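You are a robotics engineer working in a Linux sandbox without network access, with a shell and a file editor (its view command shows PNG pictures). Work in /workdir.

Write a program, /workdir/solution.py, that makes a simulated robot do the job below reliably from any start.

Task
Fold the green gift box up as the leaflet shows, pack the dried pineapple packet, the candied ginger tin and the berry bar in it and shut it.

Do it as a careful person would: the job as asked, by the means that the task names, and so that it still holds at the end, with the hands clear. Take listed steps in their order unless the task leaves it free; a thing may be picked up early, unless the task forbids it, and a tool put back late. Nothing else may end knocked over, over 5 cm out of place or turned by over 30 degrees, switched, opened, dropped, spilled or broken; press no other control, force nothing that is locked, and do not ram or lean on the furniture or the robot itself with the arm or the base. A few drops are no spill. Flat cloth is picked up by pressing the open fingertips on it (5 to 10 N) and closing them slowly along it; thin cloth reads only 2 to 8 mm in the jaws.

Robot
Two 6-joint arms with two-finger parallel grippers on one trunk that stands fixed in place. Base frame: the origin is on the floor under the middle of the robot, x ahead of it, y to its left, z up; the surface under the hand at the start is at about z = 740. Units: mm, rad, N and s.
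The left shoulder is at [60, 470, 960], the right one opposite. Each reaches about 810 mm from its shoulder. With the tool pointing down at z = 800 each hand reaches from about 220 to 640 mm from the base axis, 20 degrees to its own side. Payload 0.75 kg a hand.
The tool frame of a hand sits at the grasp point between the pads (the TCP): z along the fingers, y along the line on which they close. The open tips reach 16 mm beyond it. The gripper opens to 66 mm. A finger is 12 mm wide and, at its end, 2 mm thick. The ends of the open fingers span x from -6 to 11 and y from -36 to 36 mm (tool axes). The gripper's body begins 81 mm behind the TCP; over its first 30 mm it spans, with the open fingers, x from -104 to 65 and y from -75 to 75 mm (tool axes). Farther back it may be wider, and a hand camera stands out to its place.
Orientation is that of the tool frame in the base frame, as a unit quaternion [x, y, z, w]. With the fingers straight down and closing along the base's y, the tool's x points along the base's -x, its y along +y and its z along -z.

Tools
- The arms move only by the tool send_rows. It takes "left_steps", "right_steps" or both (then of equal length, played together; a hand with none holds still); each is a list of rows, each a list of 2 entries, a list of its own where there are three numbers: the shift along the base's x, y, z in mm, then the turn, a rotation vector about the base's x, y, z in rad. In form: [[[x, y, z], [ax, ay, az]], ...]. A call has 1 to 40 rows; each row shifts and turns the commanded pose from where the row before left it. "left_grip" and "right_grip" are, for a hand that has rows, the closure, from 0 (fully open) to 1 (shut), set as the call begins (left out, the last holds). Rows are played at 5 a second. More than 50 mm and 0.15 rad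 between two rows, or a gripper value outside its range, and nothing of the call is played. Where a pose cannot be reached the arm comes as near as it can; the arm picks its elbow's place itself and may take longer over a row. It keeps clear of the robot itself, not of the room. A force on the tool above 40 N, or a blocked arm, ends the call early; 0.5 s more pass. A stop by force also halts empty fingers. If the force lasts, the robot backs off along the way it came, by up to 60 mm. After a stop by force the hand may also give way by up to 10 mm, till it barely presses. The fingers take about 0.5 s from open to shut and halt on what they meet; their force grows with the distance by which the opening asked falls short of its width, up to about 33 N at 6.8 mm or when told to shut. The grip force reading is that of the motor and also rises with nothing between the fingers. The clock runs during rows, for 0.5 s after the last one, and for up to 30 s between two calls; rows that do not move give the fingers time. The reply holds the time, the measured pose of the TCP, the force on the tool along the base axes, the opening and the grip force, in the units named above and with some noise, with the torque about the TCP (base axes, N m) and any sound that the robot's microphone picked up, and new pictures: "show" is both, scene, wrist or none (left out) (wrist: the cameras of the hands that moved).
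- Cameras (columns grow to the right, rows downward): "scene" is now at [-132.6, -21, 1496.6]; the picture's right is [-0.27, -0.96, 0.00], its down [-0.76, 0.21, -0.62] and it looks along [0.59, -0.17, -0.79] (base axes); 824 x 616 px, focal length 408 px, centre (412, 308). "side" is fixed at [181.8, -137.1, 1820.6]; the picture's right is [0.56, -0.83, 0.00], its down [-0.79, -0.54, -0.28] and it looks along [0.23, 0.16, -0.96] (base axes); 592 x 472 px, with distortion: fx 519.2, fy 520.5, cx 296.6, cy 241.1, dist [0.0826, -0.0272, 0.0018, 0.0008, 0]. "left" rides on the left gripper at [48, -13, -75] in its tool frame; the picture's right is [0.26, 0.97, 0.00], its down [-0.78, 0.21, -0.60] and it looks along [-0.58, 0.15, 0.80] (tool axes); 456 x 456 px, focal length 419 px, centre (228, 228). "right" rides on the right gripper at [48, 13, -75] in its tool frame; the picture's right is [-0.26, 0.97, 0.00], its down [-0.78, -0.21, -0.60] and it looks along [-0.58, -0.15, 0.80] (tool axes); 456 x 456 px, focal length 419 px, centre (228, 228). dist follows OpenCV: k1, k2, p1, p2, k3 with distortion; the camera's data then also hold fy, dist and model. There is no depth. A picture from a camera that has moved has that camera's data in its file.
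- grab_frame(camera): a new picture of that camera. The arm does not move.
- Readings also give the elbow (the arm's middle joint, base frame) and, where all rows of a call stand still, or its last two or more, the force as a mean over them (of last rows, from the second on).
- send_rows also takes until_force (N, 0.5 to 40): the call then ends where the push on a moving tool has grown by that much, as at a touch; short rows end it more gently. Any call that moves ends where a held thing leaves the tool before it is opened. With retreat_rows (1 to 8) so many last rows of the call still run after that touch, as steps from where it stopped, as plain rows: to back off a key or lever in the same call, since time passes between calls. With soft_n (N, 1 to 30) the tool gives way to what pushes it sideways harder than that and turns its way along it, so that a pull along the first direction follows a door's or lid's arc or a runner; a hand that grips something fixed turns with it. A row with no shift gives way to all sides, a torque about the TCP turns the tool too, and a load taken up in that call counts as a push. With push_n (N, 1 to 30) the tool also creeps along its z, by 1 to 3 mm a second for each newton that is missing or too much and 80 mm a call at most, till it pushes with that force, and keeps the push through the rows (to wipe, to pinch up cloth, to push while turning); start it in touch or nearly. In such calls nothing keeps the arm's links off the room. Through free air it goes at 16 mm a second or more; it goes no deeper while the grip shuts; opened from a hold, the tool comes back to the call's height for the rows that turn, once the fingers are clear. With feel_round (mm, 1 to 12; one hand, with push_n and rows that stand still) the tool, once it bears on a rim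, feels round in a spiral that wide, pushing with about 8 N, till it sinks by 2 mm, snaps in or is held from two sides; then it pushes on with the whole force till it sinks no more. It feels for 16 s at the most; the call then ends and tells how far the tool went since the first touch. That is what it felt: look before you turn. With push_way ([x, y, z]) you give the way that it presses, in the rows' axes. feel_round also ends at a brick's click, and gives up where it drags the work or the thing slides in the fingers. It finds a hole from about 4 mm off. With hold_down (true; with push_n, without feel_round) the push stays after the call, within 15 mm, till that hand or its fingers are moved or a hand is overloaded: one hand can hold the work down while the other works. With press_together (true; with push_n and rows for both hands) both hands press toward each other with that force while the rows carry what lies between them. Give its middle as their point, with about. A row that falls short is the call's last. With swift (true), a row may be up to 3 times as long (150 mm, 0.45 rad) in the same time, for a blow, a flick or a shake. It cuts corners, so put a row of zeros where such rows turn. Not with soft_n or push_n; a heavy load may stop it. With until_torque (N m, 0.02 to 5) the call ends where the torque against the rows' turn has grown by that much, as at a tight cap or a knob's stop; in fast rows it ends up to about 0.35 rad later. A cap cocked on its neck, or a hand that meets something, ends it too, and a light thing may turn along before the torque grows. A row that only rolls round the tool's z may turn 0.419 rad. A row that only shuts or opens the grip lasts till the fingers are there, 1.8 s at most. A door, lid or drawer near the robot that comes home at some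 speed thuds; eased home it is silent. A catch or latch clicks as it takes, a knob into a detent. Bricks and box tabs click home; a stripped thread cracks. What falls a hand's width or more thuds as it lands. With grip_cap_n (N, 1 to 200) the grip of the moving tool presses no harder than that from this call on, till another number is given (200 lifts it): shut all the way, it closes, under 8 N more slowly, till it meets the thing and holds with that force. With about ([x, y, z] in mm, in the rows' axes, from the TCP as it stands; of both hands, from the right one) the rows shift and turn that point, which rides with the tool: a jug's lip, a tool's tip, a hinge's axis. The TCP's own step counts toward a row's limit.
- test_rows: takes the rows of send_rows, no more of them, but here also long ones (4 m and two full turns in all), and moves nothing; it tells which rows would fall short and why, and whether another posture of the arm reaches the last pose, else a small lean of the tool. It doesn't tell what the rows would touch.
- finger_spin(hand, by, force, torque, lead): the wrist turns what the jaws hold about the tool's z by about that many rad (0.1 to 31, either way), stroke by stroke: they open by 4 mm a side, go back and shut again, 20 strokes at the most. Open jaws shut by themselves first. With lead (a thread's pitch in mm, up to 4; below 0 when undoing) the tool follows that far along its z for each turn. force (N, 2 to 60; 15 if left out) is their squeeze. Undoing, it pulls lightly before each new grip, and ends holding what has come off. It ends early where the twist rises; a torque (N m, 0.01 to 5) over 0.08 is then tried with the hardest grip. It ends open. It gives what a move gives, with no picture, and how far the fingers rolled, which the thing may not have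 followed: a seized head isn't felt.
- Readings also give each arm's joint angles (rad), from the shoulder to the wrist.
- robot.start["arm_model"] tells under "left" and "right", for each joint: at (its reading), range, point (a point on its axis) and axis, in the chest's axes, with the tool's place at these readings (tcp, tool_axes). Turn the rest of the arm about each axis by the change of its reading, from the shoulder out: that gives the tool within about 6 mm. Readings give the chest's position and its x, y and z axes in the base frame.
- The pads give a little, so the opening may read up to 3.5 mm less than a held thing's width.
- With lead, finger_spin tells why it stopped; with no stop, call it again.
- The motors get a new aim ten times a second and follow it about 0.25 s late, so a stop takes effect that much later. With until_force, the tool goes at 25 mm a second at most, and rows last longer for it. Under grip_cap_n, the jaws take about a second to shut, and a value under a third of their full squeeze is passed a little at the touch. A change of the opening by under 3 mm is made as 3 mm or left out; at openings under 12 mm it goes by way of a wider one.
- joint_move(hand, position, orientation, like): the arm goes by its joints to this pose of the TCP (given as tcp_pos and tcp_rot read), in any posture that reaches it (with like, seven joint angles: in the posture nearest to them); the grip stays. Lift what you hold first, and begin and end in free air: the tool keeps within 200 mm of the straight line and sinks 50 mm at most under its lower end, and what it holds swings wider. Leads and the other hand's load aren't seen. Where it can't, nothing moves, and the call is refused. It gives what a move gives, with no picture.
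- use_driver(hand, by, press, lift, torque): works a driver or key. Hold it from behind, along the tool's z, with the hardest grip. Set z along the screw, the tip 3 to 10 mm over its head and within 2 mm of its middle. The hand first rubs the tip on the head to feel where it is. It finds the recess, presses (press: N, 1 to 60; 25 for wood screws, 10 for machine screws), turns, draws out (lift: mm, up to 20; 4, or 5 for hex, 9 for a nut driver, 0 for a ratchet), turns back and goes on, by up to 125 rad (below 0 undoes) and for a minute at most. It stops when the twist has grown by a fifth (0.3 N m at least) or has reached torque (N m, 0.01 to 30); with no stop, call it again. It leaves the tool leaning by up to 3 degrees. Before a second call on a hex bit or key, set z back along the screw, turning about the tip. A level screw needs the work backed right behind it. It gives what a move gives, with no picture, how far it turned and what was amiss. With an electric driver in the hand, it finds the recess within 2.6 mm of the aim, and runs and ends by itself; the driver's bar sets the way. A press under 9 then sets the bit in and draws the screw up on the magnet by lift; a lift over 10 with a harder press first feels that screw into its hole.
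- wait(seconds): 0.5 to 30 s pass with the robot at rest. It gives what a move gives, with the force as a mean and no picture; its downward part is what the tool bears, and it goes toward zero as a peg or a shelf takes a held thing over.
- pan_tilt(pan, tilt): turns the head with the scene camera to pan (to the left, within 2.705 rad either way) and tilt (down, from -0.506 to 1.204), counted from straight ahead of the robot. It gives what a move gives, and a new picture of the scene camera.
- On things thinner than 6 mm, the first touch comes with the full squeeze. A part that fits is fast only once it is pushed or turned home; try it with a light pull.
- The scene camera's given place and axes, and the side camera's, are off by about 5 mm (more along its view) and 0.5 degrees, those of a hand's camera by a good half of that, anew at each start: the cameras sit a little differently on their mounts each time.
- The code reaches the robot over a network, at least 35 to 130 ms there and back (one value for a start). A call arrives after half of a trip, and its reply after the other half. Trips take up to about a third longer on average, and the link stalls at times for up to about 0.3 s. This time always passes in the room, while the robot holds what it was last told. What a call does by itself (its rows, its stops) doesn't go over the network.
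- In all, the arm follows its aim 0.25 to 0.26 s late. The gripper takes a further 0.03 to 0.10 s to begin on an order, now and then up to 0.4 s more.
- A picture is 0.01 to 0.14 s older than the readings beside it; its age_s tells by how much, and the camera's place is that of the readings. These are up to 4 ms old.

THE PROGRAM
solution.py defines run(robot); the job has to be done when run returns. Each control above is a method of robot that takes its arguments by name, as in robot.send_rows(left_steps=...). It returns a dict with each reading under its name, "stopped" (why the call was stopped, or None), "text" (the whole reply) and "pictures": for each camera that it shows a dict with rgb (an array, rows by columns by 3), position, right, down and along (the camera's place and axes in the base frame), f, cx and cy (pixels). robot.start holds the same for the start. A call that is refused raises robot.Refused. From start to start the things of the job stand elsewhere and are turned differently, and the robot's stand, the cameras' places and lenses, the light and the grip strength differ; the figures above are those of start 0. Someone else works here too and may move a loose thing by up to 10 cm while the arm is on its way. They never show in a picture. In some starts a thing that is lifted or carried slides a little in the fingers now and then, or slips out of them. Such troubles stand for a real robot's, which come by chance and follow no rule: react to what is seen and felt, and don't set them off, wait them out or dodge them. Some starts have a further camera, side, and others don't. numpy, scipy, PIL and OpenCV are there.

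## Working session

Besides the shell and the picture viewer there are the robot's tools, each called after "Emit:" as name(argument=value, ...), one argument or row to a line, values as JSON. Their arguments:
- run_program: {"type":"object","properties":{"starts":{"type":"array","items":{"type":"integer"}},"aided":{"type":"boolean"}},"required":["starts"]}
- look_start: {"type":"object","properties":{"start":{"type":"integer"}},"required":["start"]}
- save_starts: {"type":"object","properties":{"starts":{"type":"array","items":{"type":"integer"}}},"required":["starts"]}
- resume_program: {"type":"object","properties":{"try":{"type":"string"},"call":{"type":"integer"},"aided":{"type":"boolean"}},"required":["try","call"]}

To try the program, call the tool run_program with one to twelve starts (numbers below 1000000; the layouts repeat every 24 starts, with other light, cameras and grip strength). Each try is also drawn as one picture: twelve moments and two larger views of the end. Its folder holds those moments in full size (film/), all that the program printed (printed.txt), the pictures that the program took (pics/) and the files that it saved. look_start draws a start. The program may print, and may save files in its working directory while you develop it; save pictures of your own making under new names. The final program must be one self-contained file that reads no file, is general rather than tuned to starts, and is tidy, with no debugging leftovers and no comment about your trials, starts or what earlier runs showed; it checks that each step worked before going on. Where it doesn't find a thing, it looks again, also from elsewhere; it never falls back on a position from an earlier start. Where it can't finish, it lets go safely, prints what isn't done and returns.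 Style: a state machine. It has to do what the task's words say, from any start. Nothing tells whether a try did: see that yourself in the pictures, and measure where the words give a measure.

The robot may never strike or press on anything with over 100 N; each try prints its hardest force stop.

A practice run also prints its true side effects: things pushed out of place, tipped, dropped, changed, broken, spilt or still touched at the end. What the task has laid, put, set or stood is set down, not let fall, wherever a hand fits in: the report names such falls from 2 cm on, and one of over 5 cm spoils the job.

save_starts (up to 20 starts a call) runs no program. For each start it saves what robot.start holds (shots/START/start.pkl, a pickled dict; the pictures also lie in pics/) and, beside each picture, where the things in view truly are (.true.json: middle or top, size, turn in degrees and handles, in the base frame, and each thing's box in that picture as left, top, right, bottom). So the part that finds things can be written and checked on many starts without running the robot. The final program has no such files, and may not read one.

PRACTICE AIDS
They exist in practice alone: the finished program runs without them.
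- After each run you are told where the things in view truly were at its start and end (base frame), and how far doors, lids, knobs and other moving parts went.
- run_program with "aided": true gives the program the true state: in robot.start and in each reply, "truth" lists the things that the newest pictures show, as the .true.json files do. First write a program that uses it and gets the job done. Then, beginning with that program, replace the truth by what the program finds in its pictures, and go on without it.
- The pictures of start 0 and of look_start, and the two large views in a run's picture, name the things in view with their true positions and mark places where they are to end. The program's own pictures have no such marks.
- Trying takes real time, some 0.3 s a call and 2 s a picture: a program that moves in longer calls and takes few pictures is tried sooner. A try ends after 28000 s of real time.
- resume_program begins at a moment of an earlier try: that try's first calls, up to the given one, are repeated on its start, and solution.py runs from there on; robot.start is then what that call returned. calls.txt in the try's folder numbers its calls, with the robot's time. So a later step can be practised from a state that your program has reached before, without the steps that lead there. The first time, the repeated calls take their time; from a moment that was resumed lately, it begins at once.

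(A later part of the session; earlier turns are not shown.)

Emit:
run_program(
  starts=[6023,5111,3071,5110,107,6020],
  aided=true,
)

```text
start 6023: the program ran to its end; ended at 1531 s after 287 calls; force stops 0; side effects: gift pineapple on the floor; gift pineapple was dropped, not set down; dried pineapple packet was let fall 71 cm into its place; picture: runs/110_start6023/film.png
truly, at the start (base frame, mm): green gift box middle [491.0, -249.0, 741.0], turned -110.0 degrees; dried pineapple packet middle [401.0, 39.0, 753.0], turned -80.0 degrees; green gift box inside top [495.0, -250.0, 742.0], turned -110.0 degrees; candied ginger tin middle [615.0, 87.0, 753.0], turned -91.0 degrees; berry bar middle [494.0, 113.0, 750.0], turned -130.0 degrees; green gift box right front ear middle [385.0, -323.0, 741.0], turned to -0.0 degrees (shut 90.0, open 0.0); green gift box right outer wall middle [453.0, -353.0, 741.0], turned to -0.0 degrees (shut 90.0, open 0.0); green gift box right wall top middle [444.0, -379.0, 741.0], turned to -0.0 degrees (shut 90.0, open 0.0); green gift box front wall middle [420.0, -223.0, 741.0], turned to 0.0 degrees (shut 90.0, open 0.0); green gift box right inner wall middle [435.0, -404.0, 741.0], turned to -0.0 degrees (shut 90.0, open 0.0); green gift box right back ear middle [525.0, -373.0, 741.0], turned to 0.0 degrees (shut 90.0, open 0.0); green gift box back wall middle [562.0, -274.0, 741.0], turned to -0.0 degrees (shut 90.0, open 0.0); green gift box left front ear middle [456.0, -124.0, 741.0], turned to -0.0 degrees (shut 90.0, open 0.0); green gift box left outer wall middle [528.0, -144.0, 741.0], turned to -0.0 degrees (shut 90.0, open 0.0); green gift box right lid wing middle [602.0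, -390.0, 741.0], turned to 0.0 degrees (shut 90.0, open 0.0); green gift box lid middle [633.0, -300.0, 741.0], turned to -0.0 degrees (shut 90.0, open 0.0)
truly, at the end (base frame, mm): green gift box middle [491.0, -249.0, 741.0], turned -110.0 degrees; dried pineapple packet middle [267.0, 65.0, 18.0], turned 11.0 degrees; green gift box inside top [495.0, -250.0, 742.0], turned -110.0 degrees; candied ginger tin middle [615.0, 87.0, 753.0], turned -91.0 degrees; berry bar middle [494.0, 113.0, 750.0], turned -130.0 degrees; level float middle [375.0, 265.0, 781.0], turned -90.0 degrees; filler cap middle [380.0, 190.0, 749.0], turned -90.0 degrees; green gift box right front ear middle [385.0, -323.0, 741.0], turned to -0.0 degrees (shut 90.0, open 0.0); chard marker middle [465.0, 225.0, 775.0], turned -90.0 degrees; green gift box front wall middle [420.0, -223.0, 741.0], turned to 0.0 degrees (shut 90.0, open 0.0); green gift box right outer wall middle [453.0, -353.0, 741.0], turned to -0.0 degrees (shut 90.0, open 0.0); green gift box right wall top middle [444.0, -379.0, 741.0], turned to -0.0 degrees (shut 90.0, open 0.0); kale marker middle [515.0, 225.0, 775.0], turned -90.0 degrees; green gift box right inner wall middle [435.0, -404.0, 741.0], turned to -0.0 degrees (shut 90.0, open 0.0); green gift box left front ear middle [456.0, -124.0, 741.0], turned to -0.0 degrees (shut 90.0, open 0.0); basil marker middle [565.0, 225.0, 775.0], turned -90.0 degrees
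truly, parts that move: green gift box right front ear turns from 90 (shut) to 0 (open) degrees: -0 at the start, -0 to -0 on the way, -0 at the end; green gift box right outer wall turns from 90 (shut) to 0 (open) degrees: -0 at the start, -0 to -0 on the way, -0 at the end; green gift box right wall top turns from 90 (shut) to 0 (open) degrees: -0 at the start, -0 to -0 on the way, -0 at the end; green gift box front wall turns from 90 (shut) to 0 (open) degrees: 0 at the start, 0 to 0 on the way, 0 at the end; green gift box right inner wall turns from 90 (shut) to 0 (open) degrees: -0 at the start, -0 to -0 on the way, -0 at the end; green gift box right back ear turns from 90 (shut) to 0 (open) degrees: 0 at the start, 0 to 0 on the way, 0 at the end; green gift box back wall turns from 90 (shut) to 0 (open) degrees: -0 at the start, -0 to -0 on the way, -0 at the end; green gift box left front ear turns from 90 (shut) to 0 (open) degrees: -0 at the start, -0 to -0 on the way, -0 at the end
Trouble while trying to align: the pineapple packet is nowhere to be seen
Not done: could not align

start 5111: the program ran to its end; ended at 1713 s after 685 calls; force stops 0; side effects: none; picture: runs/110_start5111/film.png
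truly, at the start (base frame, mm): green gift box middle [491.0, -248.0, 741.0], turned -110.0 degrees; dried pineapple packet middle [401.0, 39.0, 753.0], turned -80.0 degrees; green gift box inside top [495.0, -250.0, 742.0], turned -110.0 degrees; candied ginger tin middle [615.0, 87.0, 753.0], turned -91.0 degrees; berry bar middle [494.0, 113.0, 750.0], turned -130.0 degrees; green gift box front wall middle [420.0, -223.0, 741.0], turned to 0.0 degrees (shut 90.0, open 0.0); green gift box left front ear middle [456.0, -124.0, 741.0], turned to -0.0 degrees (shut 90.0, open 0.0); filler cap middle [380.0, 190.0, 749.0], turned -90.0 degrees; green gift box right front ear middle [385.0, -323.0, 741.0], turned to -0.0 degrees (shut 90.0, open 0.0); chard marker middle [465.0, 225.0, 775.0], turned -90.0 degrees; green gift box left outer wall middle [528.0, -144.0, 741.0], turned to -0.0 degrees (shut 90.0, open 0.0); level float middle [375.0, 265.0, 781.0], turned -90.0 degrees; green gift box right outer wall middle [453.0, -353.0, 741.0], turned to -0.0 degrees (shut 90.0, open 0.0); green gift box left wall top middle [537.0, -118.0, 741.0], turned to -0.0 degrees (shut 90.0, open 0.0); kale marker middle [515.0, 225.0, 775.0], turned -90.0 degrees; green gift box right wall top middle [444.0, -379.0, 741.0], turned to -0.0 degrees (shut 90.0, open 0.0)
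truly, at the end (base frame, mm): green gift box middle [364.0, 29.0, 741.0], turned -90.0 degrees; candied ginger tin middle [368.0, -19.0, 755.0], turned -149.0 degrees; berry bar middle [365.0, 71.0, 752.0], turned -90.0 degrees; level float middle [375.0, 265.0, 781.0], turned -90.0 degrees; green gift box left wall top middle [364.0, 112.0, 791.0], turned to 93.6 degrees (shut 90.0, open 0.0); filler cap middle [380.0, 190.0, 749.0], turned -90.0 degrees; chard marker middle [465.0, 225.0, 775.0], turned -90.0 degrees; green gift box left front ear middle [335.0, 112.0, 765.0], turned to 89.4 degrees (shut 90.0, open 0.0); green gift box left outer wall middle [364.0, 115.0, 766.0], turned to 89.5 degrees (shut 90.0, open 0.0); green gift box left lid wing middle [363.0, 106.0, 771.0], turned to 88.8 degrees (shut 90.0, open 0.0); green gift box left inner wall middle [364.0, 109.0, 766.0], turned to 85.6 degrees (shut 90.0, open 0.0); green gift box left back ear middle [393.0, 112.0, 764.0], turned to 89.4 degrees (shut 90.0, open 0.0); kale marker middle [515.0, 225.0, 775.0], turned -90.0 degrees; green gift box lid middle [364.0, 29.0, 789.0], turned to 91.2 degrees (shut 90.0, open 0.0); green gift box right wall top middle [364.0, -55.0, 791.0], turned to 96.0 degrees (shut 90.0, open 0.0); green gift box front wall middle [313.0, 29.0, 766.0], turned to 89.3 degrees (shut 90.0, open 0.0)
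truly, parts that move: green gift box front wall turns from 90 (shut) to 0 (open) degrees: 0 at the start, 0 to 149.8 on the way, 89.3 at the end; green gift box left front ear turns from 90 (shut) to 0 (open) degrees: -0 at the start, -19.9 to 151.1 on the way, 89.4 at the end; green gift box right front ear turns from 90 (shut) to 0 (open) degrees: -0 at the start, -19.9 to 151.5 on the way, 89.4 at the end; green gift box left outer wall turns from 90 (shut) to 0 (open) degrees: -0 at the start, -0.5 to 90.5 on the way, 89.5 at the end; green gift box right outer wall turns from 90 (shut) to 0 (open) degrees: -0 at the start, -1.6 to 90.5 on the way, 89.5 at the end; green gift box left wall top turns from 90 (shut) to 0 (open) degrees: -0 at the start, -0.8 to 103.2 on the way, 93.6 at the end; green gift box right wall top turns from 90 (shut) to 0 (open) degrees: -0 at the start, -0.5 to 103.5 on the way, 96 at the end; green gift box right inner wall turns from 90 (shut) to 0 (open) degrees: -0 at the start, -0 to 105.8 on the way, 83.5 at the end
Done: the box is folded, packed and shut

start 3071: the program ran to its end; ended at 1845 s after 726 calls; force stops 0; side effects: none; picture: runs/110_start3071/film.png
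truly, at the start (base frame, mm): green gift box middle [491.0, -249.0, 741.0], turned -110.0 degrees; dried pineapple packet middle [401.0, 39.0, 753.0], turned -80.0 degrees; green gift box inside top [495.0, -250.0, 742.0], turned -110.0 degrees; candied ginger tin middle [615.0, 87.0, 753.0], turned -91.0 degrees; berry bar middle [494.0, 113.0, 750.0], turned -130.0 degrees; green gift box front wall middle [420.0, -223.0, 741.0], turned to 0.0 degrees (shut 90.0, open 0.0); green gift box right front ear middle [385.0, -323.0, 741.0], turned to -0.0 degrees (shut 90.0, open 0.0); green gift box right outer wall middle [453.0, -353.0, 741.0], turned to -0.0 degrees (shut 90.0, open 0.0); green gift box back wall middle [562.0, -274.0, 741.0], turned to -0.0 degrees (shut 90.0, open 0.0); green gift box left front ear middle [456.0, -124.0, 741.0], turned to -0.0 degrees (shut 90.0, open 0.0); green gift box right wall top middle [444.0, -379.0, 741.0], turned to -0.0 degrees (shut 90.0, open 0.0); green gift box left outer wall middle [528.0, -144.0, 741.0], turned to -0.0 degrees (shut 90.0, open 0.0); green gift box right back ear middle [525.0, -373.0, 741.0], turned to 0.0 degrees (shut 90.0, open 0.0); green gift box right inner wall middle [435.0, -404.0, 741.0], turned to -0.0 degrees (shut 90.0, open 0.0); green gift box left wall top middle [537.0, -118.0, 741.0], turned to -0.0 degrees (shut 90.0, open 0.0); green gift box left back ear middle [596.0, -175.0, 741.0], turned to 0.0 degrees (shut 90.0, open 0.0)
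truly, at the end (base frame, mm): green gift box middle [368.0, 35.0, 741.0], turned -89.0 degrees; dried pineapple packet middle [368.0, 31.0, 755.0], turned -89.0 degrees; green gift box inside top [372.0, 35.0, 742.0], turned -89.0 degrees; candied ginger tin middle [372.0, -12.0, 755.0], turned 116.0 degrees; berry bar middle [369.0, 77.0, 752.0], turned -89.0 degrees; level float middle [375.0, 265.0, 781.0], turned -90.0 degrees; green gift box left wall top middle [366.0, 119.0, 791.0], turned to 92.6 degrees (shut 90.0, open 0.0); filler cap middle [380.0, 191.0, 749.0], turned -88.0 degrees; chard marker middle [465.0, 225.0, 775.0], turned -90.0 degrees; green gift box left front ear middle [337.0, 118.0, 765.0], turned to 89.4 degrees (shut 90.0, open 0.0); green gift box left outer wall middle [366.0, 121.0, 766.0], turned to 89.5 degrees (shut 90.0, open 0.0); green gift box left lid wing middle [366.0, 113.0, 771.0], turned to 88.8 degrees (shut 90.0, open 0.0); green gift box left inner wall middle [366.0, 116.0, 766.0], turned to 86.5 degrees (shut 90.0, open 0.0); green gift box left back ear middle [395.0, 119.0, 764.0], turned to 89.4 degrees (shut 90.0, open 0.0); kale marker middle [515.0, 225.0, 775.0], turned -90.0 degrees; green gift box lid middle [368.0, 35.0, 789.0], turned to 91.5 degrees (shut 90.0, open 0.0)
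truly, parts that move: green gift box front wall turns from 90 (shut) to 0 (open) degrees: 0 at the start, 0 to 149.1 on the way, 89.3 at the end; green gift box right front ear turns from 90 (shut) to 0 (open) degrees: -0 at the start, -17.7 to 152.1 on the way, 89.4 at the end; green gift box right outer wall turns from 90 (shut) to 0 (open) degrees: -0 at the start, -1.6 to 90.5 on the way, 89.5 at the end; green gift box back wall turns from 90 (shut) to 0 (open) degrees: -0 at the start, -3.2 to 147 on the way, 90.9 at the end; green gift box left front ear turns from 90 (shut) to 0 (open) degrees: -0 at the start, -17.7 to 151.5 on the way, 89.4 at the end; green gift box right wall top turns from 90 (shut) to 0 (open) degrees: -0 at the start, -0.3 to 100.5 on the way, 96.2 at the end; green gift box left outer wall turns from 90 (shut) to 0 (open) degrees: -0 at the start, -1.7 to 90.5 on the way, 89.5 at the end; green gift box right back ear turns from 90 (shut) to 0 (open) degrees: 0 at the start, -22.4 to 150.6 on the way, 89.5 at the end
Trouble while trying to pack the goods: the ginger tin is not where it was
Done: the box is folded, packed and shut

start 5110: the program ran to its end; ended at 1843 s after 745 calls; force stops 0; side effects: none; picture: runs/110_start5110/film.png
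truly, at the start (base frame, mm): green gift box middle [460.0, -219.0, 741.0], turned -178.0 degrees; dried pineapple packet middle [384.0, -49.0, 753.0], turned -11.0 degrees; green gift box inside top [461.0, -223.0, 742.0], turned -178.0 degrees; candied ginger tin middle [518.0, 109.0, 753.0], turned -97.0 degrees; berry bar middle [612.0, 119.0, 750.0], turned -179.0 degrees; chard marker middle [465.0, 225.0, 775.0], turned -90.0 degrees; filler cap middle [380.0, 190.0, 749.0], turned -90.0 degrees; green gift box right outer wall middle [350.0, -222.0, 741.0], turned to -0.0 degrees (shut 90.0, open 0.0); green gift box right wall top middle [322.0, -223.0, 741.0], turned to -0.0 degrees (shut 90.0, open 0.0); kale marker middle [515.0, 225.0, 775.0], turned -90.0 degrees; green gift box right back ear middle [358.0, -297.0, 741.0], turned to 0.0 degrees (shut 90.0, open 0.0); green gift box right front ear middle [353.0, -148.0, 741.0], turned to -0.0 degrees (shut 90.0, open 0.0); level float middle [375.0, 265.0, 781.0], turned -90.0 degrees; green gift box right inner wall middle [296.0, -224.0, 741.0], turned to -0.0 degrees (shut 90.0, open 0.0); green gift box back wall middle [463.0, -295.0, 741.0], turned to -0.0 degrees (shut 90.0, open 0.0); green gift box front wall middle [458.0, -143.0, 741.0], turned to 0.0 degrees (shut 90.0, open 0.0)
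truly, at the end (base frame, mm): green gift box middle [366.0, 31.0, 741.0], turned -90.0 degrees; dried pineapple packet middle [363.0, 22.0, 755.0], turned 90.0 degrees; green gift box inside top [370.0, 31.0, 742.0], turned -90.0 degrees; candied ginger tin middle [367.0, -24.0, 755.0], turned 173.0 degrees; berry bar middle [366.0, 68.0, 752.0], turned 91.0 degrees; level float middle [375.0, 265.0, 781.0], turned -90.0 degrees; green gift box left wall top middle [366.0, 115.0, 791.0], turned to 93.4 degrees (shut 90.0, open 0.0); filler cap middle [380.0, 193.0, 749.0], turned -89.0 degrees; chard marker middle [465.0, 225.0, 775.0], turned -90.0 degrees; green gift box left front ear middle [336.0, 115.0, 765.0], turned to 89.4 degrees (shut 90.0, open 0.0); green gift box left outer wall middle [366.0, 117.0, 766.0], turned to 89.5 degrees (shut 90.0, open 0.0); green gift box left lid wing middle [365.0, 109.0, 771.0], turned to 88.8 degrees (shut 90.0, open 0.0); green gift box left inner wall middle [366.0, 112.0, 766.0], turned to 85.8 degrees (shut 90.0, open 0.0); green gift box left back ear middle [394.0, 115.0, 764.0], turned to 89.4 degrees (shut 90.0, open 0.0); kale marker middle [515.0, 225.0, 775.0], turned -90.0 degrees; green gift box lid middle [366.0, 31.0, 789.0], turned to 91.5 degrees (shut 90.0, open 0.0)
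truly, parts that move: green gift box right outer wall turns from 90 (shut) to 0 (open) degrees: -0 at the start, -1 to 90.5 on the way, 89.5 at the end; green gift box right wall top turns from 90 (shut) to 0 (open) degrees: -0 at the start, -0.7 to 102.8 on the way, 96.6 at the end; green gift box right back ear turns from 90 (shut) to 0 (open) degrees: 0 at the start, -5.1 to 153.5 on the way, 89.5 at the end; green gift box right front ear turns from 90 (shut) to 0 (open) degrees: -0 at the start, -17.3 to 151.4 on the way, 89.4 at the end; green gift box right inner wall turns from 90 (shut) to 0 (open) degrees: -0 at the start, -0 to 95.5 on the way, 82.5 at the end; green gift box back wall turns from 90 (shut) to 0 (open) degrees: -0 at the start, -3.1 to 140.1 on the way, 90.9 at the end; green gift box front wall turns from 90 (shut) to 0 (open) degrees: 0 at the start, -0.2 to 148.9 on the way, 89.4 at the end; green gift box right lid wing turns from 90 (shut) to 0 (open) degrees: 0 at the start, 0 to 148.6 on the way, 88.8 at the end
Trouble while trying to align: the pineapple packet is not where it was
Done: the box is folded, packed and shut

start 107: the program ran to its end; ended at 1716 s after 687 calls; force stops 0; side effects: none; picture: runs/110_start107/film.png
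truly, at the start (base frame, mm): green gift box middle [385.0, -115.0, 741.0], turned -119.0 degrees; dried pineapple packet middle [349.0, 198.0, 753.0], turned -146.0 degrees; green gift box inside top [389.0, -117.0, 742.0], turned -119.0 degrees; candied ginger tin middle [528.0, 168.0, 753.0], turned 15.0 degrees; berry bar middle [344.0, 99.0, 750.0], turned -102.0 degrees; green gift box back wall middle [452.0, -152.0, 741.0], turned to -0.0 degrees (shut 90.0, open 0.0); green gift box front wall middle [319.0, -78.0, 741.0], turned to 0.0 degrees (shut 90.0, open 0.0); green gift box left outer wall middle [439.0, -18.0, 741.0], turned to -0.0 degrees (shut 90.0, open 0.0); green gift box left back ear middle [501.0, -58.0, 741.0], turned to 0.0 degrees (shut 90.0, open 0.0); green gift box right outer wall middle [332.0, -212.0, 741.0], turned to -0.0 degrees (shut 90.0, open 0.0); green gift box left front ear middle [371.0, 13.0, 741.0], turned to -0.0 degrees (shut 90.0, open 0.0); green gift box left wall top middle [452.0, 6.0, 741.0], turned to -0.0 degrees (shut 90.0, open 0.0); green gift box right back ear middle [400.0, -243.0, 741.0], turned to 0.0 degrees (shut 90.0, open 0.0); chard marker middle [415.0, 325.0, 775.0], turned -90.0 degrees; green gift box right front ear middle [269.0, -171.0, 741.0], turned to -0.0 degrees (shut 90.0, open 0.0); filler cap middle [330.0, 290.0, 749.0], turned -90.0 degrees
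truly, at the end (base frame, mm): green gift box middle [359.0, 28.0, 741.0], turned -89.0 degrees; dried pineapple packet middle [361.0, 25.0, 755.0], turned 91.0 degrees; green gift box inside top [363.0, 28.0, 742.0], turned -89.0 degrees; berry bar middle [358.0, 68.0, 752.0], turned -90.0 degrees; filler cap middle [330.0, 290.0, 749.0], turned -90.0 degrees; chard marker middle [415.0, 325.0, 775.0], turned -90.0 degrees; level float middle [325.0, 365.0, 781.0], turned -90.0 degrees; green gift box left wall top middle [359.0, 112.0, 791.0], turned to 90.4 degrees (shut 90.0, open 0.0); kale marker middle [465.0, 325.0, 775.0], turned -90.0 degrees; green gift box left front ear middle [329.0, 111.0, 765.0], turned to 89.4 degrees (shut 90.0, open 0.0); green gift box left outer wall middle [359.0, 114.0, 766.0], turned to 89.5 degrees (shut 90.0, open 0.0); green gift box left lid wing middle [358.0, 106.0, 771.0], turned to 88.8 degrees (shut 90.0, open 0.0); green gift box left inner wall middle [359.0, 109.0, 767.0], turned to 88.8 degrees (shut 90.0, open 0.0); green gift box left back ear middle [387.0, 112.0, 764.0], turned to 89.4 degrees (shut 90.0, open 0.0); basil marker middle [515.0, 325.0, 775.0], turned -90.0 degrees; lamp post middle [581.0, 298.0, 835.0], turned -90.0 degrees
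truly, parts that move: green gift box back wall turns from 90 (shut) to 0 (open) degrees: -0 at the start, -3.5 to 145 on the way, 91.2 at the end; green gift box front wall turns from 90 (shut) to 0 (open) degrees: 0 at the start, 0 to 153.6 on the way, 89.3 at the end; green gift box left outer wall turns from 90 (shut) to 0 (open) degrees: -0 at the start, -2 to 90.5 on the way, 89.5 at the end; green gift box left back ear turns from 90 (shut) to 0 (open) degrees: 0 at the start, -15.4 to 152 on the way, 89.4 at the end; green gift box right outer wall turns from 90 (shut) to 0 (open) degrees: -0 at the start, -1.3 to 90.5 on the way, 89.5 at the end; green gift box left front ear turns from 90 (shut) to 0 (open) degrees: -0 at the start, -28.3 to 152 on the way, 89.4 at the end; green gift box left wall top turns from 90 (shut) to 0 (open) degrees: -0 at the start, -0.8 to 103.3 on the way, 90.4 at the end; green gift box right back ear turns from 90 (shut) to 0 (open) degrees: 0 at the start, -15.4 to 152.2 on the way, 89.5 at the end
Done: the box is folded, packed and shut

start 6020: the program ran to its end; ended at 1567 s after 651 calls; force stops 0; side effects: none; picture: runs/110_start6020/film.png
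truly, at the start (base frame, mm): green gift box middle [336.0, -126.0, 741.0], turned -93.0 degrees; dried pineapple packet middle [341.0, 231.0, 753.0], turned -126.0 degrees; green gift box inside top [340.0, -126.0, 742.0], turned -93.0 degrees; candied ginger tin middle [494.0, 229.0, 753.0], turned 179.0 degrees; berry bar middle [639.0, 116.0, 750.0], turned 141.0 degrees; green gift box back wall middle [412.0, -130.0, 741.0], turned to -0.0 degrees (shut 90.0, open 0.0); green gift box lid middle [487.0, -134.0, 741.0], turned to -0.0 degrees (shut 90.0, open 0.0); green gift box left back ear middle [416.0, -25.0, 741.0], turned to 0.0 degrees (shut 90.0, open 0.0); green gift box right back ear middle [405.0, -235.0, 741.0], turned to 0.0 degrees (shut 90.0, open 0.0); green gift box left outer wall middle [342.0, -15.0, 741.0], turned to -0.0 degrees (shut 90.0, open 0.0); green gift box right outer wall middle [330.0, -237.0, 741.0], turned to -0.0 degrees (shut 90.0, open 0.0); green gift box left lid wing middle [494.0, -39.0, 741.0], turned to 0.0 degrees (shut 90.0, open 0.0); green gift box right lid wing middle [483.0, -230.0, 741.0], turned to 0.0 degrees (shut 90.0, open 0.0); green gift box front wall middle [261.0, -122.0, 741.0], turned to -0.0 degrees (shut 90.0, open 0.0); green gift box left wall top middle [344.0, 12.0, 741.0], turned to -0.0 degrees (shut 90.0, open 0.0); green gift box right wall top middle [329.0, -264.0, 741.0], turned to 0.0 degrees (shut 90.0, open 0.0)
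truly, at the end (base frame, mm): green gift box middle [367.0, 34.0, 741.0], turned -92.0 degrees; dried pineapple packet middle [366.0, 23.0, 755.0], turned -90.0 degrees; green gift box inside top [371.0, 34.0, 742.0], turned -92.0 degrees; candied ginger tin middle [365.0, -19.0, 755.0], turned 86.0 degrees; berry bar middle [368.0, 73.0, 752.0], turned 89.0 degrees; filler cap middle [330.0, 340.0, 749.0], turned -90.0 degrees; green gift box left wall top middle [370.0, 118.0, 791.0], turned to 92.9 degrees (shut 90.0, open 0.0); chard marker middle [415.0, 375.0, 775.0], turned -90.0 degrees; green gift box left front ear middle [340.0, 119.0, 765.0], turned to 89.4 degrees (shut 90.0, open 0.0); green gift box left outer wall middle [370.0, 120.0, 766.0], turned to 89.5 degrees (shut 90.0, open 0.0); green gift box left lid wing middle [369.0, 112.0, 771.0], turned to 88.8 degrees (shut 90.0, open 0.0); level float middle [325.0, 415.0, 781.0], turned -90.0 degrees; green gift box left inner wall middle [370.0, 115.0, 766.0], turned to 86.3 degrees (shut 90.0, open 0.0); green gift box left back ear middle [398.0, 117.0, 764.0], turned to 89.4 degrees (shut 90.0, open 0.0); kale marker middle [465.0, 375.0, 775.0], turned -90.0 degrees; vent cap middle [470.0, -425.0, 750.0], turned -90.0 degrees
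truly, parts that move: green gift box back wall turns from 90 (shut) to 0 (open) degrees: -0 at the start, -3.3 to 144.4 on the way, 90.9 at the end; green gift box lid turns from 90 (shut) to 0 (open) degrees: -0 at the start, -84.3 to 91.5 on the way, 91.5 at the end; green gift box left back ear turns from 90 (shut) to 0 (open) degrees: 0 at the start, -13.8 to 151.1 on the way, 89.4 at the end; green gift box right back ear turns from 90 (shut) to 0 (open) degrees: 0 at the start, -13.8 to 152.7 on the way, 89.5 at the end; green gift box left outer wall turns from 90 (shut) to 0 (open) degrees: -0 at the start, -0.6 to 90.5 on the way, 89.5 at the end; green gift box right outer wall turns from 90 (shut) to 0 (open) degrees: -0 at the start, -1.4 to 90.3 on the way, 89.5 at the end; green gift box left lid wing turns from 90 (shut) to 0 (open) degrees: 0 at the start, -1.2 to 147.8 on the way, 88.8 at the end; green gift box right lid wing turns from 90 (shut) to 0 (open) degrees: 0 at the start, 0 to 148.1 on the way, 88.8 at the end
Done: the box is folded, packed and shut
```

```bash
cd /workdir && head -60 runs/110_start6023/out.txt | cut -c1-220; awk '$1>=30 && $1<=75' runs/110_start6023/detail.txt | cut -c1-150; cat src/44_goods.py src/46_align.py
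```

```text
blank [ 488.97 -255.13] -110.2 gauge [-2.03 -6.13] -0.2
STEP calibrate_arm left call 5
blank [ 488.89 -255.17] -110.2 gauge [-2.11 -6.17] -0.2
calib left 8 0.32 0.95 0.14 [ 0.24 -0.26 -0.93 -0.47  2.15  2.09  1.18 -0.1   1.36  0.03  3.16 -0.22  0.2   0.85 -0.18  0.2  -0.31]
STEP calibrate_arm right call 17
blank [ 488.95 -255.14] -110.2 gauge [-2.05 -6.14] -0.2
calib right 8 0.27 1.0 0.32 [-0.32  0.42  0.26  0.1   0.29 -0.06 -0.09 -0.4   0.22  0.28 -1.12 -0.04 -0.78  0.8   0.04 -0.09  0.25]
  good pineapple packet [401.7  31.7] 100 true [398.95  32.86 753.   -80.     0.  ]
  good ginger tin [615.5  81.2] 0 true [612.95  80.86 753.   -91.     0.  ]
  good berry bar [495.  106.2] 50 true [ 491.95  106.86  750.   -130.      0.  ]
holder [574. 224.   0.] true [[565.0, 225.0, 775.0]]
blank [ 488.92 -255.13] -110.2 gauge [-2.08 -6.13] -0.2
  good pineapple packet [401.7  31.7] 100 true [398.92  32.87 753.   -80.     0.  ]
park pineapple packet [401.7   31.7    1.75] [300.   232.     2.62]
  before pick pineapple packet left 0.71 [-1.2  0.8  0. ] [ 0.  0. 16.] [ 0.  0. -1.]
  in hand pineapple packet 0.69 [ 0.4   0.69 -0.  ] 35.5
   TEXT 54 heard: thud
STEP free_hands call 66
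STEP free_hands call 78
STEP free_hands call 91
STEP free_hands call 103
STEP free_hands call 115
STEP free_hands call 128
STEP free_hands call 140
STEP free_hands call 152
STEP free_hands call 164
STEP free_hands call 176
STEP free_hands call 189
STEP free_hands call 201
STEP free_hands call 213
STEP free_hands call 225
STEP free_hands call 237
STEP free_hands call 249
STEP free_hands call 261
STEP free_hands call 274
STEP free_hands call 286
END calls 287 real 728 cpu 196 MB 269
30 ['view_from_above', 'view_from', 'travel'] l [-515.7 -373.4  210.1] is [-516.  -373.   210.5] gap 65.9 F [-0. -0.  0.] ~491,-249,741/-110/0 
31 ['view_from_above', 'view_from', 'travel'] l [-559.6 -230.   212.1] is [-558.7 -230.7  208.2] gap 65.9 F [-0. -3.  0.] ~491,-249,741/-110/0 
32 ['view_from_above', 'view_from', 'travel'] l [-383.  -239.9  212.7] is [-383.5 -239.3  211.6] gap 65.9 F [ 2.  3. -0.] ~491,-249,741/-110/0 
33 ['see_good', 'park', 'travel'] r [  99.8 -151.7  260.4] is [ 100.3 -150.7  260.6] gap 65.9 F [ 1. -0. -2.] ~491,-249,741/-110/0 
34 ['view_from_above', 'view_from', 'travel'] l [-252.1 -191.2  213.1] is [-254.4 -190.5  212.4] gap 65.9 F [-2. -2.  0.] ~491,-249,741/-110/0 
35 ['view_from_above', 'view_from', 'travel'] l [-368.2   -8.3  213.1] is [-371.5   -8.9  211.8] gap 65.9 F [-1. -6. -0.] ~491,-249,741/-110/0 
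36 ['view_from_above', 'view_from', 'travel'] l [-355.  -129.6  213.1] is [-356.3 -128.1  211.2] gap 65.9 F [ 2.  3. -1.] ~491,-249,741/-110/0 
37 ['align', 'park', 'travel'] l [-428.6 -344.9  259.5] is [-428.8 -344.3  257.6] gap 65.9 F [1. 4. 1.] ~491,-249,741/-110/0 
39 ['view_from_above', 'view_from', 'travel'] l [-249.9 -187.6  213.1] is [-251.4 -187.9  214.2] gap 65.9 F [-1. -2.  0.] ~491,-249,741/-110/0 
40 ['pick', 'reach', 'travel'] l [-239.  -180.9   56. ] is [-236.9 -180.9   53. ] gap 54.1 F [-3. -4.  0.] ~491,-249,741/-110/0 
41 ['make_room', 'pick', 'settle'] l [-239.  -180.9   56. ] is [-239.4 -180.8   53.9] gap 54.1 F [ 2.  3. -2.] ~491,-249,741/-110/0 
42 ['make_room', 'pick', 'settle'] l [-239.  -180.9   56. ] is [-239.9 -181.3   56.6] gap 54.1 F [ 4.  6. -1.] ~491,-249,741/-110/0 
44 ['align_step', 'make_room', 'pick'] l [-239.  -180.9   16. ] is [-241.2 -180.6   18.8] gap 54.1 F [1. 0. 1.] ~491,-249,741/-110/0 
45 ['make_room', 'pick', 'settle'] l [-239.  -180.9   16. ] is [-240.3 -181.7   14. ] gap 54.1 F [-2. -2.  1.] ~491,-249,741/-110/0 
46 ['make_room', 'pick', 'settle'] l [-239.  -180.9   16. ] is [-239.6 -181.7   15.8] gap 54.1 F [ 2.  3. -3.] ~491,-249,741/-110/0 
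47 ['make_room', 'pick', 'grip'] l [-239.  -180.9   16. ] is [-237.8 -180.4   18.4] gap 35.5 F [ 1.  2. -1.] ~491,-249,741/-110/0 
48 ['align_step', 'make_room', 'pick'] l [-239.  -180.9   56. ] is [-239.5 -182.9   55.6] gap 35.5 F [ 1.  0. -3.] ~491,-249,741/-110/0 
49 ['set_down', 'reach', 'travel'] l [-391.9 -345.6   56. ] is [-391.5 -344.3   54.2] gap 35.5 F [ 1.  3. -2.] ~491,-249,741/-110/0 
51 ['make_room', 'set_down', 'settle'] l [-391.9 -345.6   56. ] is [-392.3 -345.1   56.6] gap 35.5 F [ 1.  3. -2.] ~491,-249,741/-110/0 
52 ['align_step', 'make_room', 'set_down'] l [-391.9 -345.6   16. ] is [-393.2 -346.5   18.6] gap 35.5 F [ 0. -1.  8.] ~491,-249,741/-110/0 
53 ['set_down', 'let_go', 'grip'] l [-391.9 -345.6   16. ] is [-393.5 -347.4   17.4] gap 51.5 F [-1. -1.  0.] ~491,-249,741/-110/0 
54 ['align_step', 'make_room', 'set_down'] l [-391.9 -345.6   56. ] is [-393.9 -347.7   55.5] gap 51.5 F [ 0. -0. -2.] ~491,-249,741/-110/0 
55 ['view_from_above', 'view_from', 'travel'] l [-393.8 -382.8  209.9] is [-393.  -383.4  210.2] gap 65.9 F [ 1.  0. -1.] ~491,-249,741/-110/0 
56 ['spots_for', 'park', 'travel'] l [-428.7 -344.8  259.5] is [-429.4 -344.5  259.1] gap 65.9 F [-0.  3.  1.] ~491,-249,741/-110/0 
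58 ['view_from_above', 'view_from', 'travel'] l [-343.6   93.7  222. ] is [-343.    93.3  221.8] gap 65.9 F [-3. -7. -0.] ~491,-249,741/-110/0 
59 ['view_from_above', 'view_from', 'travel'] l [-274.1 -306.   211.9] is [-292.3 -166.2  188.2] gap 65.9 F [ 1.  4. -1.] ~491,-249,741/-110/0 
60 ['view_from_above', 'view_from', 'travel'] l [-274.1 -306.   211.9] is [-273.7 -306.   211.3] gap 65.9 F [ 2.  3. -1.] ~491,-249,741/-110/0 
61 ['view_from_above', 'view_from', 'travel'] l [-466.3 -373.9  209.8] is [-465.5 -374.   208.6] gap 65.9 F [ 2.  2. -0.] ~491,-249,741/-110/0 
62 ['view_from_above', 'view_from', 'travel'] l [-579.1 -423.3  210.1] is [-580.1 -425.3  209.6] gap 65.9 F [ 1.  2. -0.] ~491,-249,741/-110/0 
63 ['view_from_above', 'view_from', 'travel'] l [-117.5 -223.5  213.1] is [-116.1 -223.5  216. ] gap 65.9 F [-4. -2.  0.] ~491,-249,741/-110/0 
64 ['view_from_above', 'view_from', 'travel'] l [-353.6 -102.6  213.1] is [-356.7 -104.4  211. ] gap 65.9 F [ 1.  2. -1.] ~491,-249,741/-110/0 
65 ['view_from_above', 'view_from', 'travel'] l [-526.1 -171.5  212.4] is [-524.6 -171.4  210. ] gap 65.9 F [ 2.  4. -1.] ~491,-249,741/-110/0 
66 ['view_from_above', 'view_from', 'travel'] l [-185.2  -38.5  213.1] is [-182.4  -39.3  213.6] gap 65.9 F [-4. -5. -0.] ~491,-249,741/-110/0 
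67 ['view_from_above', 'view_from', 'travel'] l [-393.8 -382.8  209.9] is [-385.6 -302.4  187.4] gap 65.9 F [ 2.  5. -1.] ~491,-249,741/-110/0 
68 ['view_from_above', 'view_from', 'travel'] l [-393.8 -382.8  209.9] is [-392.9 -382.5  209.4] gap 65.9 F [ 1.  3. -0.] ~491,-249,741/-110/0 
69 ['spots_for', 'park', 'travel'] l [-428.7 -344.8  259.5] is [-429.2 -345.7  257.5] gap 65.9 F [2. 3. 1.] ~491,-249,741/-110/0 
71 ['view_from_above', 'view_from', 'travel'] l [-343.4   92.9  222. ] is [-342.9   91.9  224.3] gap 65.9 F [-4. -6. -0.] ~491,-249,741/-110/0 
72 ['view_from_above', 'view_from', 'travel'] l [-274.1 -306.   211.9] is [-292.9 -167.5  191.6] gap 65.9 F [ 1.  4. -1.] ~491,-249,741/-110/0 
73 ['view_from_above', 'view_from', 'travel'] l [-274.1 -306.   211.9] is [-274.3 -306.2  213.1] gap 65.9 F [ 2.  5. -1.] ~491,-249,741/-110/0 
74 ['view_from_above', 'view_from', 'travel'] l [-466.3 -373.9  209.8] is [-466.  -374.8  210.5] gap 65.9 F [ 0.  1. -1.] ~491,-249,741/-110/0 
75 ['view_from_above', 'view_from', 'travel'] l [-117.5 -223.5  213.1] is [-117.8 -223.7  213.6] gap 65.9 F [-3. -2. -1.] ~491,-249,741/-110/0 


# ---------------------------------------------------------------- picking and placing the goods

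# How high the finger ends are over the bottom of what they hold
GRIP_HEIGHT = {PACKET: 16.0, TIN: 15.0, BAR: 11.0, TIPPED[PACKET]: 22.0, TIPPED[TIN]: 18.0, TIPPED[BAR]: 18.0}
GENTLE_GRIP = 5


# A hand's jaws on one of the goods: their ends and axes in its own frame, and their opening
Grasp = collections.namedtuple("Grasp", "hand tip axes gap")


def square_grasps(name):
    """The grasps with which one of the goods can be packed, the widest and most upright first."""
    turns = range(0, 360, 15) if name == TIN else (90, 270)
    return [Grasp(LEFT, UP * GRIP_HEIGHT[name], rz(turn * DEG) @ ry(lean * DEG) @ DOWN, SIZE[name][0] + play)
            for play, leans in ((18, (0, 12, -12, 24, -24, 35, -35)), (9, (0, 15, -15))) for lean in leans for turn in turns]


def far_grasps(name):
    """Grasps that reach farther: by either hand, off the middle, or with one jaw higher than the other."""
    turns, tilts, shifts = (range(0, 360, 20), [0], [0]) if name == TIN else ((90, 270), (0, 12, -12, 22, -22), (0, 16, -16))
    grasps, gap = [], SIZE[name][0] + 18
    for tilt, shift, lean, turn, hand in sorted(itertools.product(tilts, shifts, (0, 15, -15, 30, -30, 42, -42), turns, HANDS),
                                                key=lambda option: np.abs(option[:3]) @ (4, 1, 1)):
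        axes = rz(turn * DEG) @ ry(lean * DEG) @ rx(tilt * DEG) @ DOWN
        grasps.append(Grasp(hand, vec(0, shift, max(GRIP_HEIGHT[name] - 2, tip_drop(axes, gap) + 1)), axes, gap))
    return grasps


def on_good(grasp, place, base=TABLE):
    """A grasp's pose in the base frame when the thing lies at the place."""
    return np.r_[place[:2], base] + rz(place[2]) @ grasp.tip, rz(place[2]) @ grasp.axes


def way_in(pose, height):
    """Poses that come down on a grasp from a height: slanted as the fingers are, but no more than the reach allows."""
    tip, R = pose
    return [(tip + unit(UP - R[:, 2]) * h, R) for h in np.linspace(height, 0, 2 + int(height / 14))]


class Packer(Toucher):
    """Moves the goods about."""

    def grasp_room(self, grasp, place, points, height=40):
        """How far the hand stays from the points on its way down to a grasp; negative where it cannot get there."""
        arm, goals = self.arms[grasp.hand], self.joints(grasp.hand, way_in(on_good(grasp, place), height))
        if goals is None or goals[0][2] < 0.56:
            return -1
        body, fingers = np.min([arm.clearance(q, grasp.gap, points) for q in (goals[0], goals[-1])], axis=0)
        return min(body - 6, fingers, arm.headroom(goals[-1]) - 6)

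    def free_grasps(self, name, place, margin=4, grasps=None):
        """Those of the grasps, or else of the square ones, that have room round one of the goods at the place."""
        points = {hand: own[own[:, 2] > TABLE + 4] for hand in HANDS for own in [self.obstacles(hand, without=name)]}
        return [grasp for grasp in grasps or square_grasps(name) if self.grasp_room(grasp, place, points[grasp.hand]) > margin]

    def pick(self, name, grasp):
        """Take one of the goods off the table and lift it a little."""
        hand, place = grasp.hand, self.goods[name]
        down = way_in(on_good(grasp, place), 40)
        self.unsure.add(name)
        self.reach(hand, *down[0], grasp.gap)
        self.settle(hand, 1.5)
        score, seen = find_again(self.hand_view(hand), name, place, 20)
        trace("  before pick", name, hand, score, seen - place, grasp.tip, np.round(grasp.axes[2], 2))
        if score < 0.4 or np.linalg.norm(seen[:2] - place[:2]) > 6 + 3 * min(self.failures, 2):
            raise Failed(f"the {name} is not where it was")
        self.stroke(hand, unloaded(down))
        self.settle(hand, 1.5)
        self.grip(hand, 0, rest=8, grip_cap_n=GENTLE_GRIP)
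        p, R = self.arms[hand].pose()
        self.arms[hand].carried, self.in_hand = (good_surface(name, place) - p) @ R, (name, grasp, self.goods.pop(name))
        self.check_held()
        self.stroke(hand, unloaded(down[::-1]))
        self.check_held()

    def check_held(self):
        name, grasp, _ = self.in_hand
        if not -6 < self.arms[grasp.hand].gap - SIZE[name][0] < 7:
            raise Failed(f"the {name} is not in the jaws")

    def carried_at(self, grasp):
        """The place of what is being carried, the level of its bottom, and its axes."""
        axes = self.arms[grasp.hand].pose()[1] @ grasp.axes.T
        x, y, level = self.arms[grasp.hand].tip() - axes @ grasp.tip
        return vec(x, y, np.arctan2(axes[1, 0], axes[0, 0])), level, axes

    def grasp_seen(self, name, grasp):
        """The grasp as the hand's camera shows it: what is carried may have slid in the jaws."""
        place, level, axes = self.carried_at(grasp)
        score, seen = find_again(self.hand_view(grasp.hand), name, place, 22, level)
        slid = np.r_[seen[:2] - place[:2], 0] @ axes
        trace("  in hand", name, score, slid @ grasp.axes, self.arms[grasp.hand].gap)
        along = unit(np.cross(grasp.axes[:, 1], UP))
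        return grasp._replace(tip=grasp.tip - (slid @ along) * along) if score > GOOD_SCORE and abs(slid @ along) > 3 else grasp

    def let_go(self, place, gap):
        """Open the jaws on what they carry, which is then about at the place."""
        name, grasp, _ = self.in_hand
        self.goods[name] = place
        self.arms[grasp.hand].carried = self.in_hand = None
        self.grip(grasp.hand, gap, grip_cap_n=200)

    def set_down(self, name, grasp, place):
        self.check_held()
        self.reach(grasp.hand, *way_in(on_good(grasp, place), 40)[0])
        self.check_held()
        down = way_in(on_good(self.grasp_seen(name, grasp), place), 40)
        self.settle(grasp.hand, 1.5)
        self.stroke(grasp.hand, unloaded(down) + [(*down[-1], -1.5 * UP)])
        self.let_go(place, grasp.gap - 3)
        self.stroke(grasp.hand, unloaded(down[::-1]))

    def put_back(self):
        """Return what is being carried to where it lay, or else lower it on the spot. If it is gone, note where."""
        name, grasp, place = self.in_hand
        with contextlib.suppress(Failed):
            self.set_down(name, grasp, place)
        if self.in_hand:
            tip, gap = self.arms[grasp.hand].tip(), self.arms[grasp.hand].gap
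            with contextlib.suppress(Failed):
                if gap < SIZE[name][0] - 6:
                    self.slide(grasp.hand, tip + 50 * UP)
                else:
                    self.slide(grasp.hand, np.r_[tip[:2], TABLE + grasp.tip[2]], until_force=6)
            self.let_go(self.carried_at(grasp)[0], gap + 8)

    def table_room(self, name, places):
        """How far one of the goods would lie, at each of the places, from the other things and the table's edge."""
        rims = np.array([to_table(along_polygon(SHAPE[name], 12)[0], place) for place in places])
        room = np.minimum(self.bench.room(rims), rims[..., 0] - self.bench.near_edge + 4)
        for other, place in self.goods.items():
            if other != name:
                room = np.minimum(room, outside(SHAPE[other], to_local(rims, place)))
        return rims, room.min(1)

    def find_parking(self, name, grasps, keep_clear, graze):
        """A grasp and a place for one of the goods, away from the points on the table that have to stay clear.

        With graze, and if there is no other place, it may lie so that the card brushes it."""
        points = {hand: self.obstacles(hand, without=name) for hand in HANDS}
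        places = np.array(list(itertools.product(range(236, 620, 8), range(0, 380, 8), np.arange(0, 360, 30) * DEG)))
        places = places[(self.bench.room(places) > 18) & (keep_clear.query(places[:, :2])[0] > 16)]
        if not len(places):
            return None
        rims, room = self.table_room(name, places)
        distance = keep_clear.query(rims)[0]
        clear = distance.min(1) - 4 - 30 * (distance < 5).mean(1)
        cost = 0.25 * np.maximum(np.linalg.norm(places[:, :2] - SHOULDER[LEFT][:2], axis=1), 540)
        cost -= np.minimum(np.minimum(room + 4, clear), 26)
        for tried in self.spots_tried:
            cost += 12 * (np.linalg.norm(places[:, :2] - tried, axis=1) < 35)
        for spare, least in [(10, 10), (4, 4)] + [(4, -14)] * graze:
            for place in places[[k for k in np.argsort(cost) if room[k] + 4 > spare and clear[k] > least][:1000]]:
                for grasp in grasps[:6] + grasps[-2:]:
                    if self.grasp_room(grasp, place, points[grasp.hand], 75) > 0.7 * spare and self.free_grasps(name, place):
                        self.spots_tried.append(place[:2])
                        return grasp, place
        return None

    def fetch(self, name):
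        """Bring one of the goods to where it can be taken squarely: in any grasp that reaches it, or else by dragging."""
        self.map_bench(self.view_from_above(LEFT, self.goods[name], turn) for turn in (-0.8, 0, 0.8))
        self.park(*HANDS)
        card = cKDTree(self.box.surface()[:, :2])
        grasps = self.free_grasps(name, self.goods[name], 2, far_grasps(name))
        found = grasps and self.find_parking(name, grasps, card, False)
        if found:
            trace("fetch", name, self.goods[name], found[1])
            self.pick(name, found[0])
            self.set_down(name, *found)
        else:
            self.drag_good(name, card)
        self.park(*HANDS)

    def drag_good(self, name, card):
        """Drag one of the goods with a fingertip to where the jaws can take it, if possible clear of the card's points."""
        place = self.goods[name]
        for overlap, length, heading in itertools.product((0, 1), (35, 60, 90, 125, 160), range(60, 301, 20)):
            places = place + np.outer(np.linspace(0, length, 2 + length // 8), np.r_[rz(heading * DEG)[:2, 0], 0])
            rims, room = self.table_room(name, places)
            room = room if overlap else np.minimum(room, card.query(rims)[0].min(1) - 3)
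            if room.min() < min(room[0] - 2, 10) or len(self.free_grasps(name, places[-1], 10)) < 2:
                continue
            behind = rz(heading * DEG)[:2, 0] * 0.35 * SIZE[name][2]  # so that it does not tip over
            path = [np.r_[place[:2] - behind, TABLE + SIZE[name][2]] for place in places]
            for hand in HANDS:
                poses = self.pressing_poses(hand, [path], self.obstacles(hand, without=name))
                if poses is not None:
                    self.unsure.add(name)
                    self.drag({hand: poses}, 4.5)
                    self.goods[name] = places[-1]
                    return
        raise Failed(f"the {name} is out of reach")


# ---------------------------------------------------------------- bringing the blank to the work place

MIDDLE = vec(0, 50)  # of the flat blank, in the box's frame
BLANK_POINTS = Box((0, 0, 0)).surface()[:, :2]
FACING = -90 * DEG   # the yaw at which the box's front faces the robot


def with_middle(x, y, yaw):
    """The place at which the blank has its middle at (x, y)."""
    return np.r_[vec(x, y) - rz(yaw)[:2, :2] @ MIDDLE, yaw]


def between(a, b):
    """Places from one to another, each given as the blank's middle and its yaw."""
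    count = 2 + int(max(np.linalg.norm((b - a)[:2]) / 9, abs(b - a)[2] / 0.06))
    return [with_middle(*(a + (b - a) * t)) for t in np.linspace(0, 1, count)]


class Aligner(Packer):
    """Clears the work place and drags the flat blank there."""

    def stage(self, name):
        """Where the box is to stand for a stage of the work, so that both arms reach it."""
        shift = np.mean([arm.error[6:8] for arm in self.arms.values()], axis=0)
        if name == "flat":
            return np.r_[max(390 + shift[0], self.bench.near_edge + 92), -85 + shift[1], FACING]
        if name == "walls":
            for y in range(-20, -46, -5):
                place = np.r_[shift + (378, y), FACING]
                if self.bench.room(to_table(rectangle(378, -46, 46), place)).min() > 25:
                    break
            return place
        return np.r_[shift + (388, 4), -150 * DEG] if name == "fill" else np.r_[shift + (364, 28), FACING]

    def route(self):
        """Legs, each a list of places, on which the blank meets the fewest things on its way to the work place."""
        goal = self.stage("flat")
        start = np.r_[to_table(MIDDLE, self.box.place), self.box.place[2]]
        end = np.r_[to_table(MIDDLE, goal), start[2] + wrap(goal[2] - start[2])]
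        best, needed, crowded = (np.inf, None), self.keep_clear([goal, self.box.place]), self.in_the_way(self.keep_clear([goal]))
        for x, y in [start[:2], end[:2]] + list(itertools.product(range(385, 480, 15), range(-200, -70, 20))):
            first, second = vec(x, y, start[2]), vec(x, y, end[2])
            for keys in ([start, first, end], [start, first, second, end]) if y > -215 else []:
                legs = [between(a, b) for a, b in zip(keys, keys[1:]) if abs((b - a) / (6, 6, 2 * DEG)).max() > 1]
                legs = legs or [between(start, end)]
                rims = np.array([to_table(RIM[::24], place) for leg in legs for place in leg])
                room = np.minimum(self.bench.room(rims), rims[..., 0] - 170).min(1)
                cost = 1.5 * np.maximum(20 - room, 0).sum() + 40 * len(legs) + 2 * len(rims)
                for name, place in self.goods.items():
                    cost += 12 * np.clip(22 - outside(SHAPE[name], to_local(rims, place)).min(), 0, 22)
                if crowded:  # spare the table on the left, where goods will be put aside
                    passed = np.unique(rims[rims[..., 1] > -20] // 12, axis=0) * 12 + 6
                    cost += 3 * (needed.query(passed)[0] > 8).sum()
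                if cost < best[0]:
                    best = cost, legs
        return best[1]

    def keep_clear(self, places):
        """The table's points that the blank passes over, and those that the half-folded box will need."""
        upright = Box(self.stage("walls"), {"front": 90, "back": 85, "lid": -85})
        low = upright.surface()
        low = [low[low[:, 2] < TABLE + 30, :2], to_table(0.87 * PANEL_POINTS["floor"], self.stage("fill"))]
        return cKDTree(np.vstack(low + [to_table(BLANK_POINTS, place) for place in places[::2] + places[-1:]]))

    def make_room(self, places):
        """Put one of the goods that lie in the blank's way aside. Tells whether there was any to be moved."""
        clear, blocked = self.keep_clear(places), False
        for name in sorted(self.in_the_way(clear), key=lambda name: not self.free_grasps(name, self.goods[name])):
            name = self.see_good(name)
            grasps = self.free_grasps(name, self.goods[name])
            if not grasps:
                self.fetch(name)
                return True
            squarely = bool(clear.query(self.goods[name][:2])[0] < 11)
            found = self.find_parking(name, grasps, clear, squarely)
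            if found:
                trace("park", name, self.goods[name], found[1])
                self.pick(name, found[0])
                self.set_down(name, *found)
                return True
            blocked |= squarely
        if blocked:
            raise Failed("there is no room to put the goods aside")
        return False

    def in_the_way(self, clear):
        return [name for name, place in self.goods.items() if clear.query(good_surface(name, place)[:, :2])[0].min() < 7]

    def drag_blank(self, leg):
        """Drag the blank along as much of a leg as the hands can follow; only both hands can turn it."""
        turning = abs(leg[-1][2] - leg[0][2]) > 1.5 * DEG
        core = BLANK_POINTS[(RIM_TREE.query(BLANK_POINTS)[0] > 16) & (self.box.surface()[:, 2] < TABLE + 4)]
        for count in sorted({min(len(leg), n) for n in (20 if turning else 30, 13, 8, 4)}, reverse=True):
            places, poses, hands = leg[:count], {}, np.zeros((0, 3))
            tracks = np.array([to_table(core, place) for place in places])
            points = np.vstack([self.things()] + [self.box.moved(place).raised() for place in places[::3]])
            offset = to_local(tracks[count // 2], np.r_[to_table(MIDDLE, places[count // 2]), 0])
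            for name in HANDS if turning else [RIGHT]:
                paths = []
                for wish in ((-20, 135), (-50, 100)) if name == LEFT else ((0, -110 * turning), (-50, -70)):
                    distance = np.linalg.norm(offset - wish, axis=1) + 1000 * (tracks[..., 0].min(0) < self.bench.near_edge + 15)
                    paths.append([np.r_[point, TABLE + CARD] for point in tracks[:, np.argmin(distance)]])
                poses[name] = self.pressing_poses(name, paths, points, hands)
                if poses[name] is None:
                    break
                hands = self.swept(name, poses[name], 0)
            else:
                self.drag(poses, 10)
                self.box = self.box.moved(places[-1])
                return self.park(*poses)
        raise Failed("the hands cannot drag the flat box")
```

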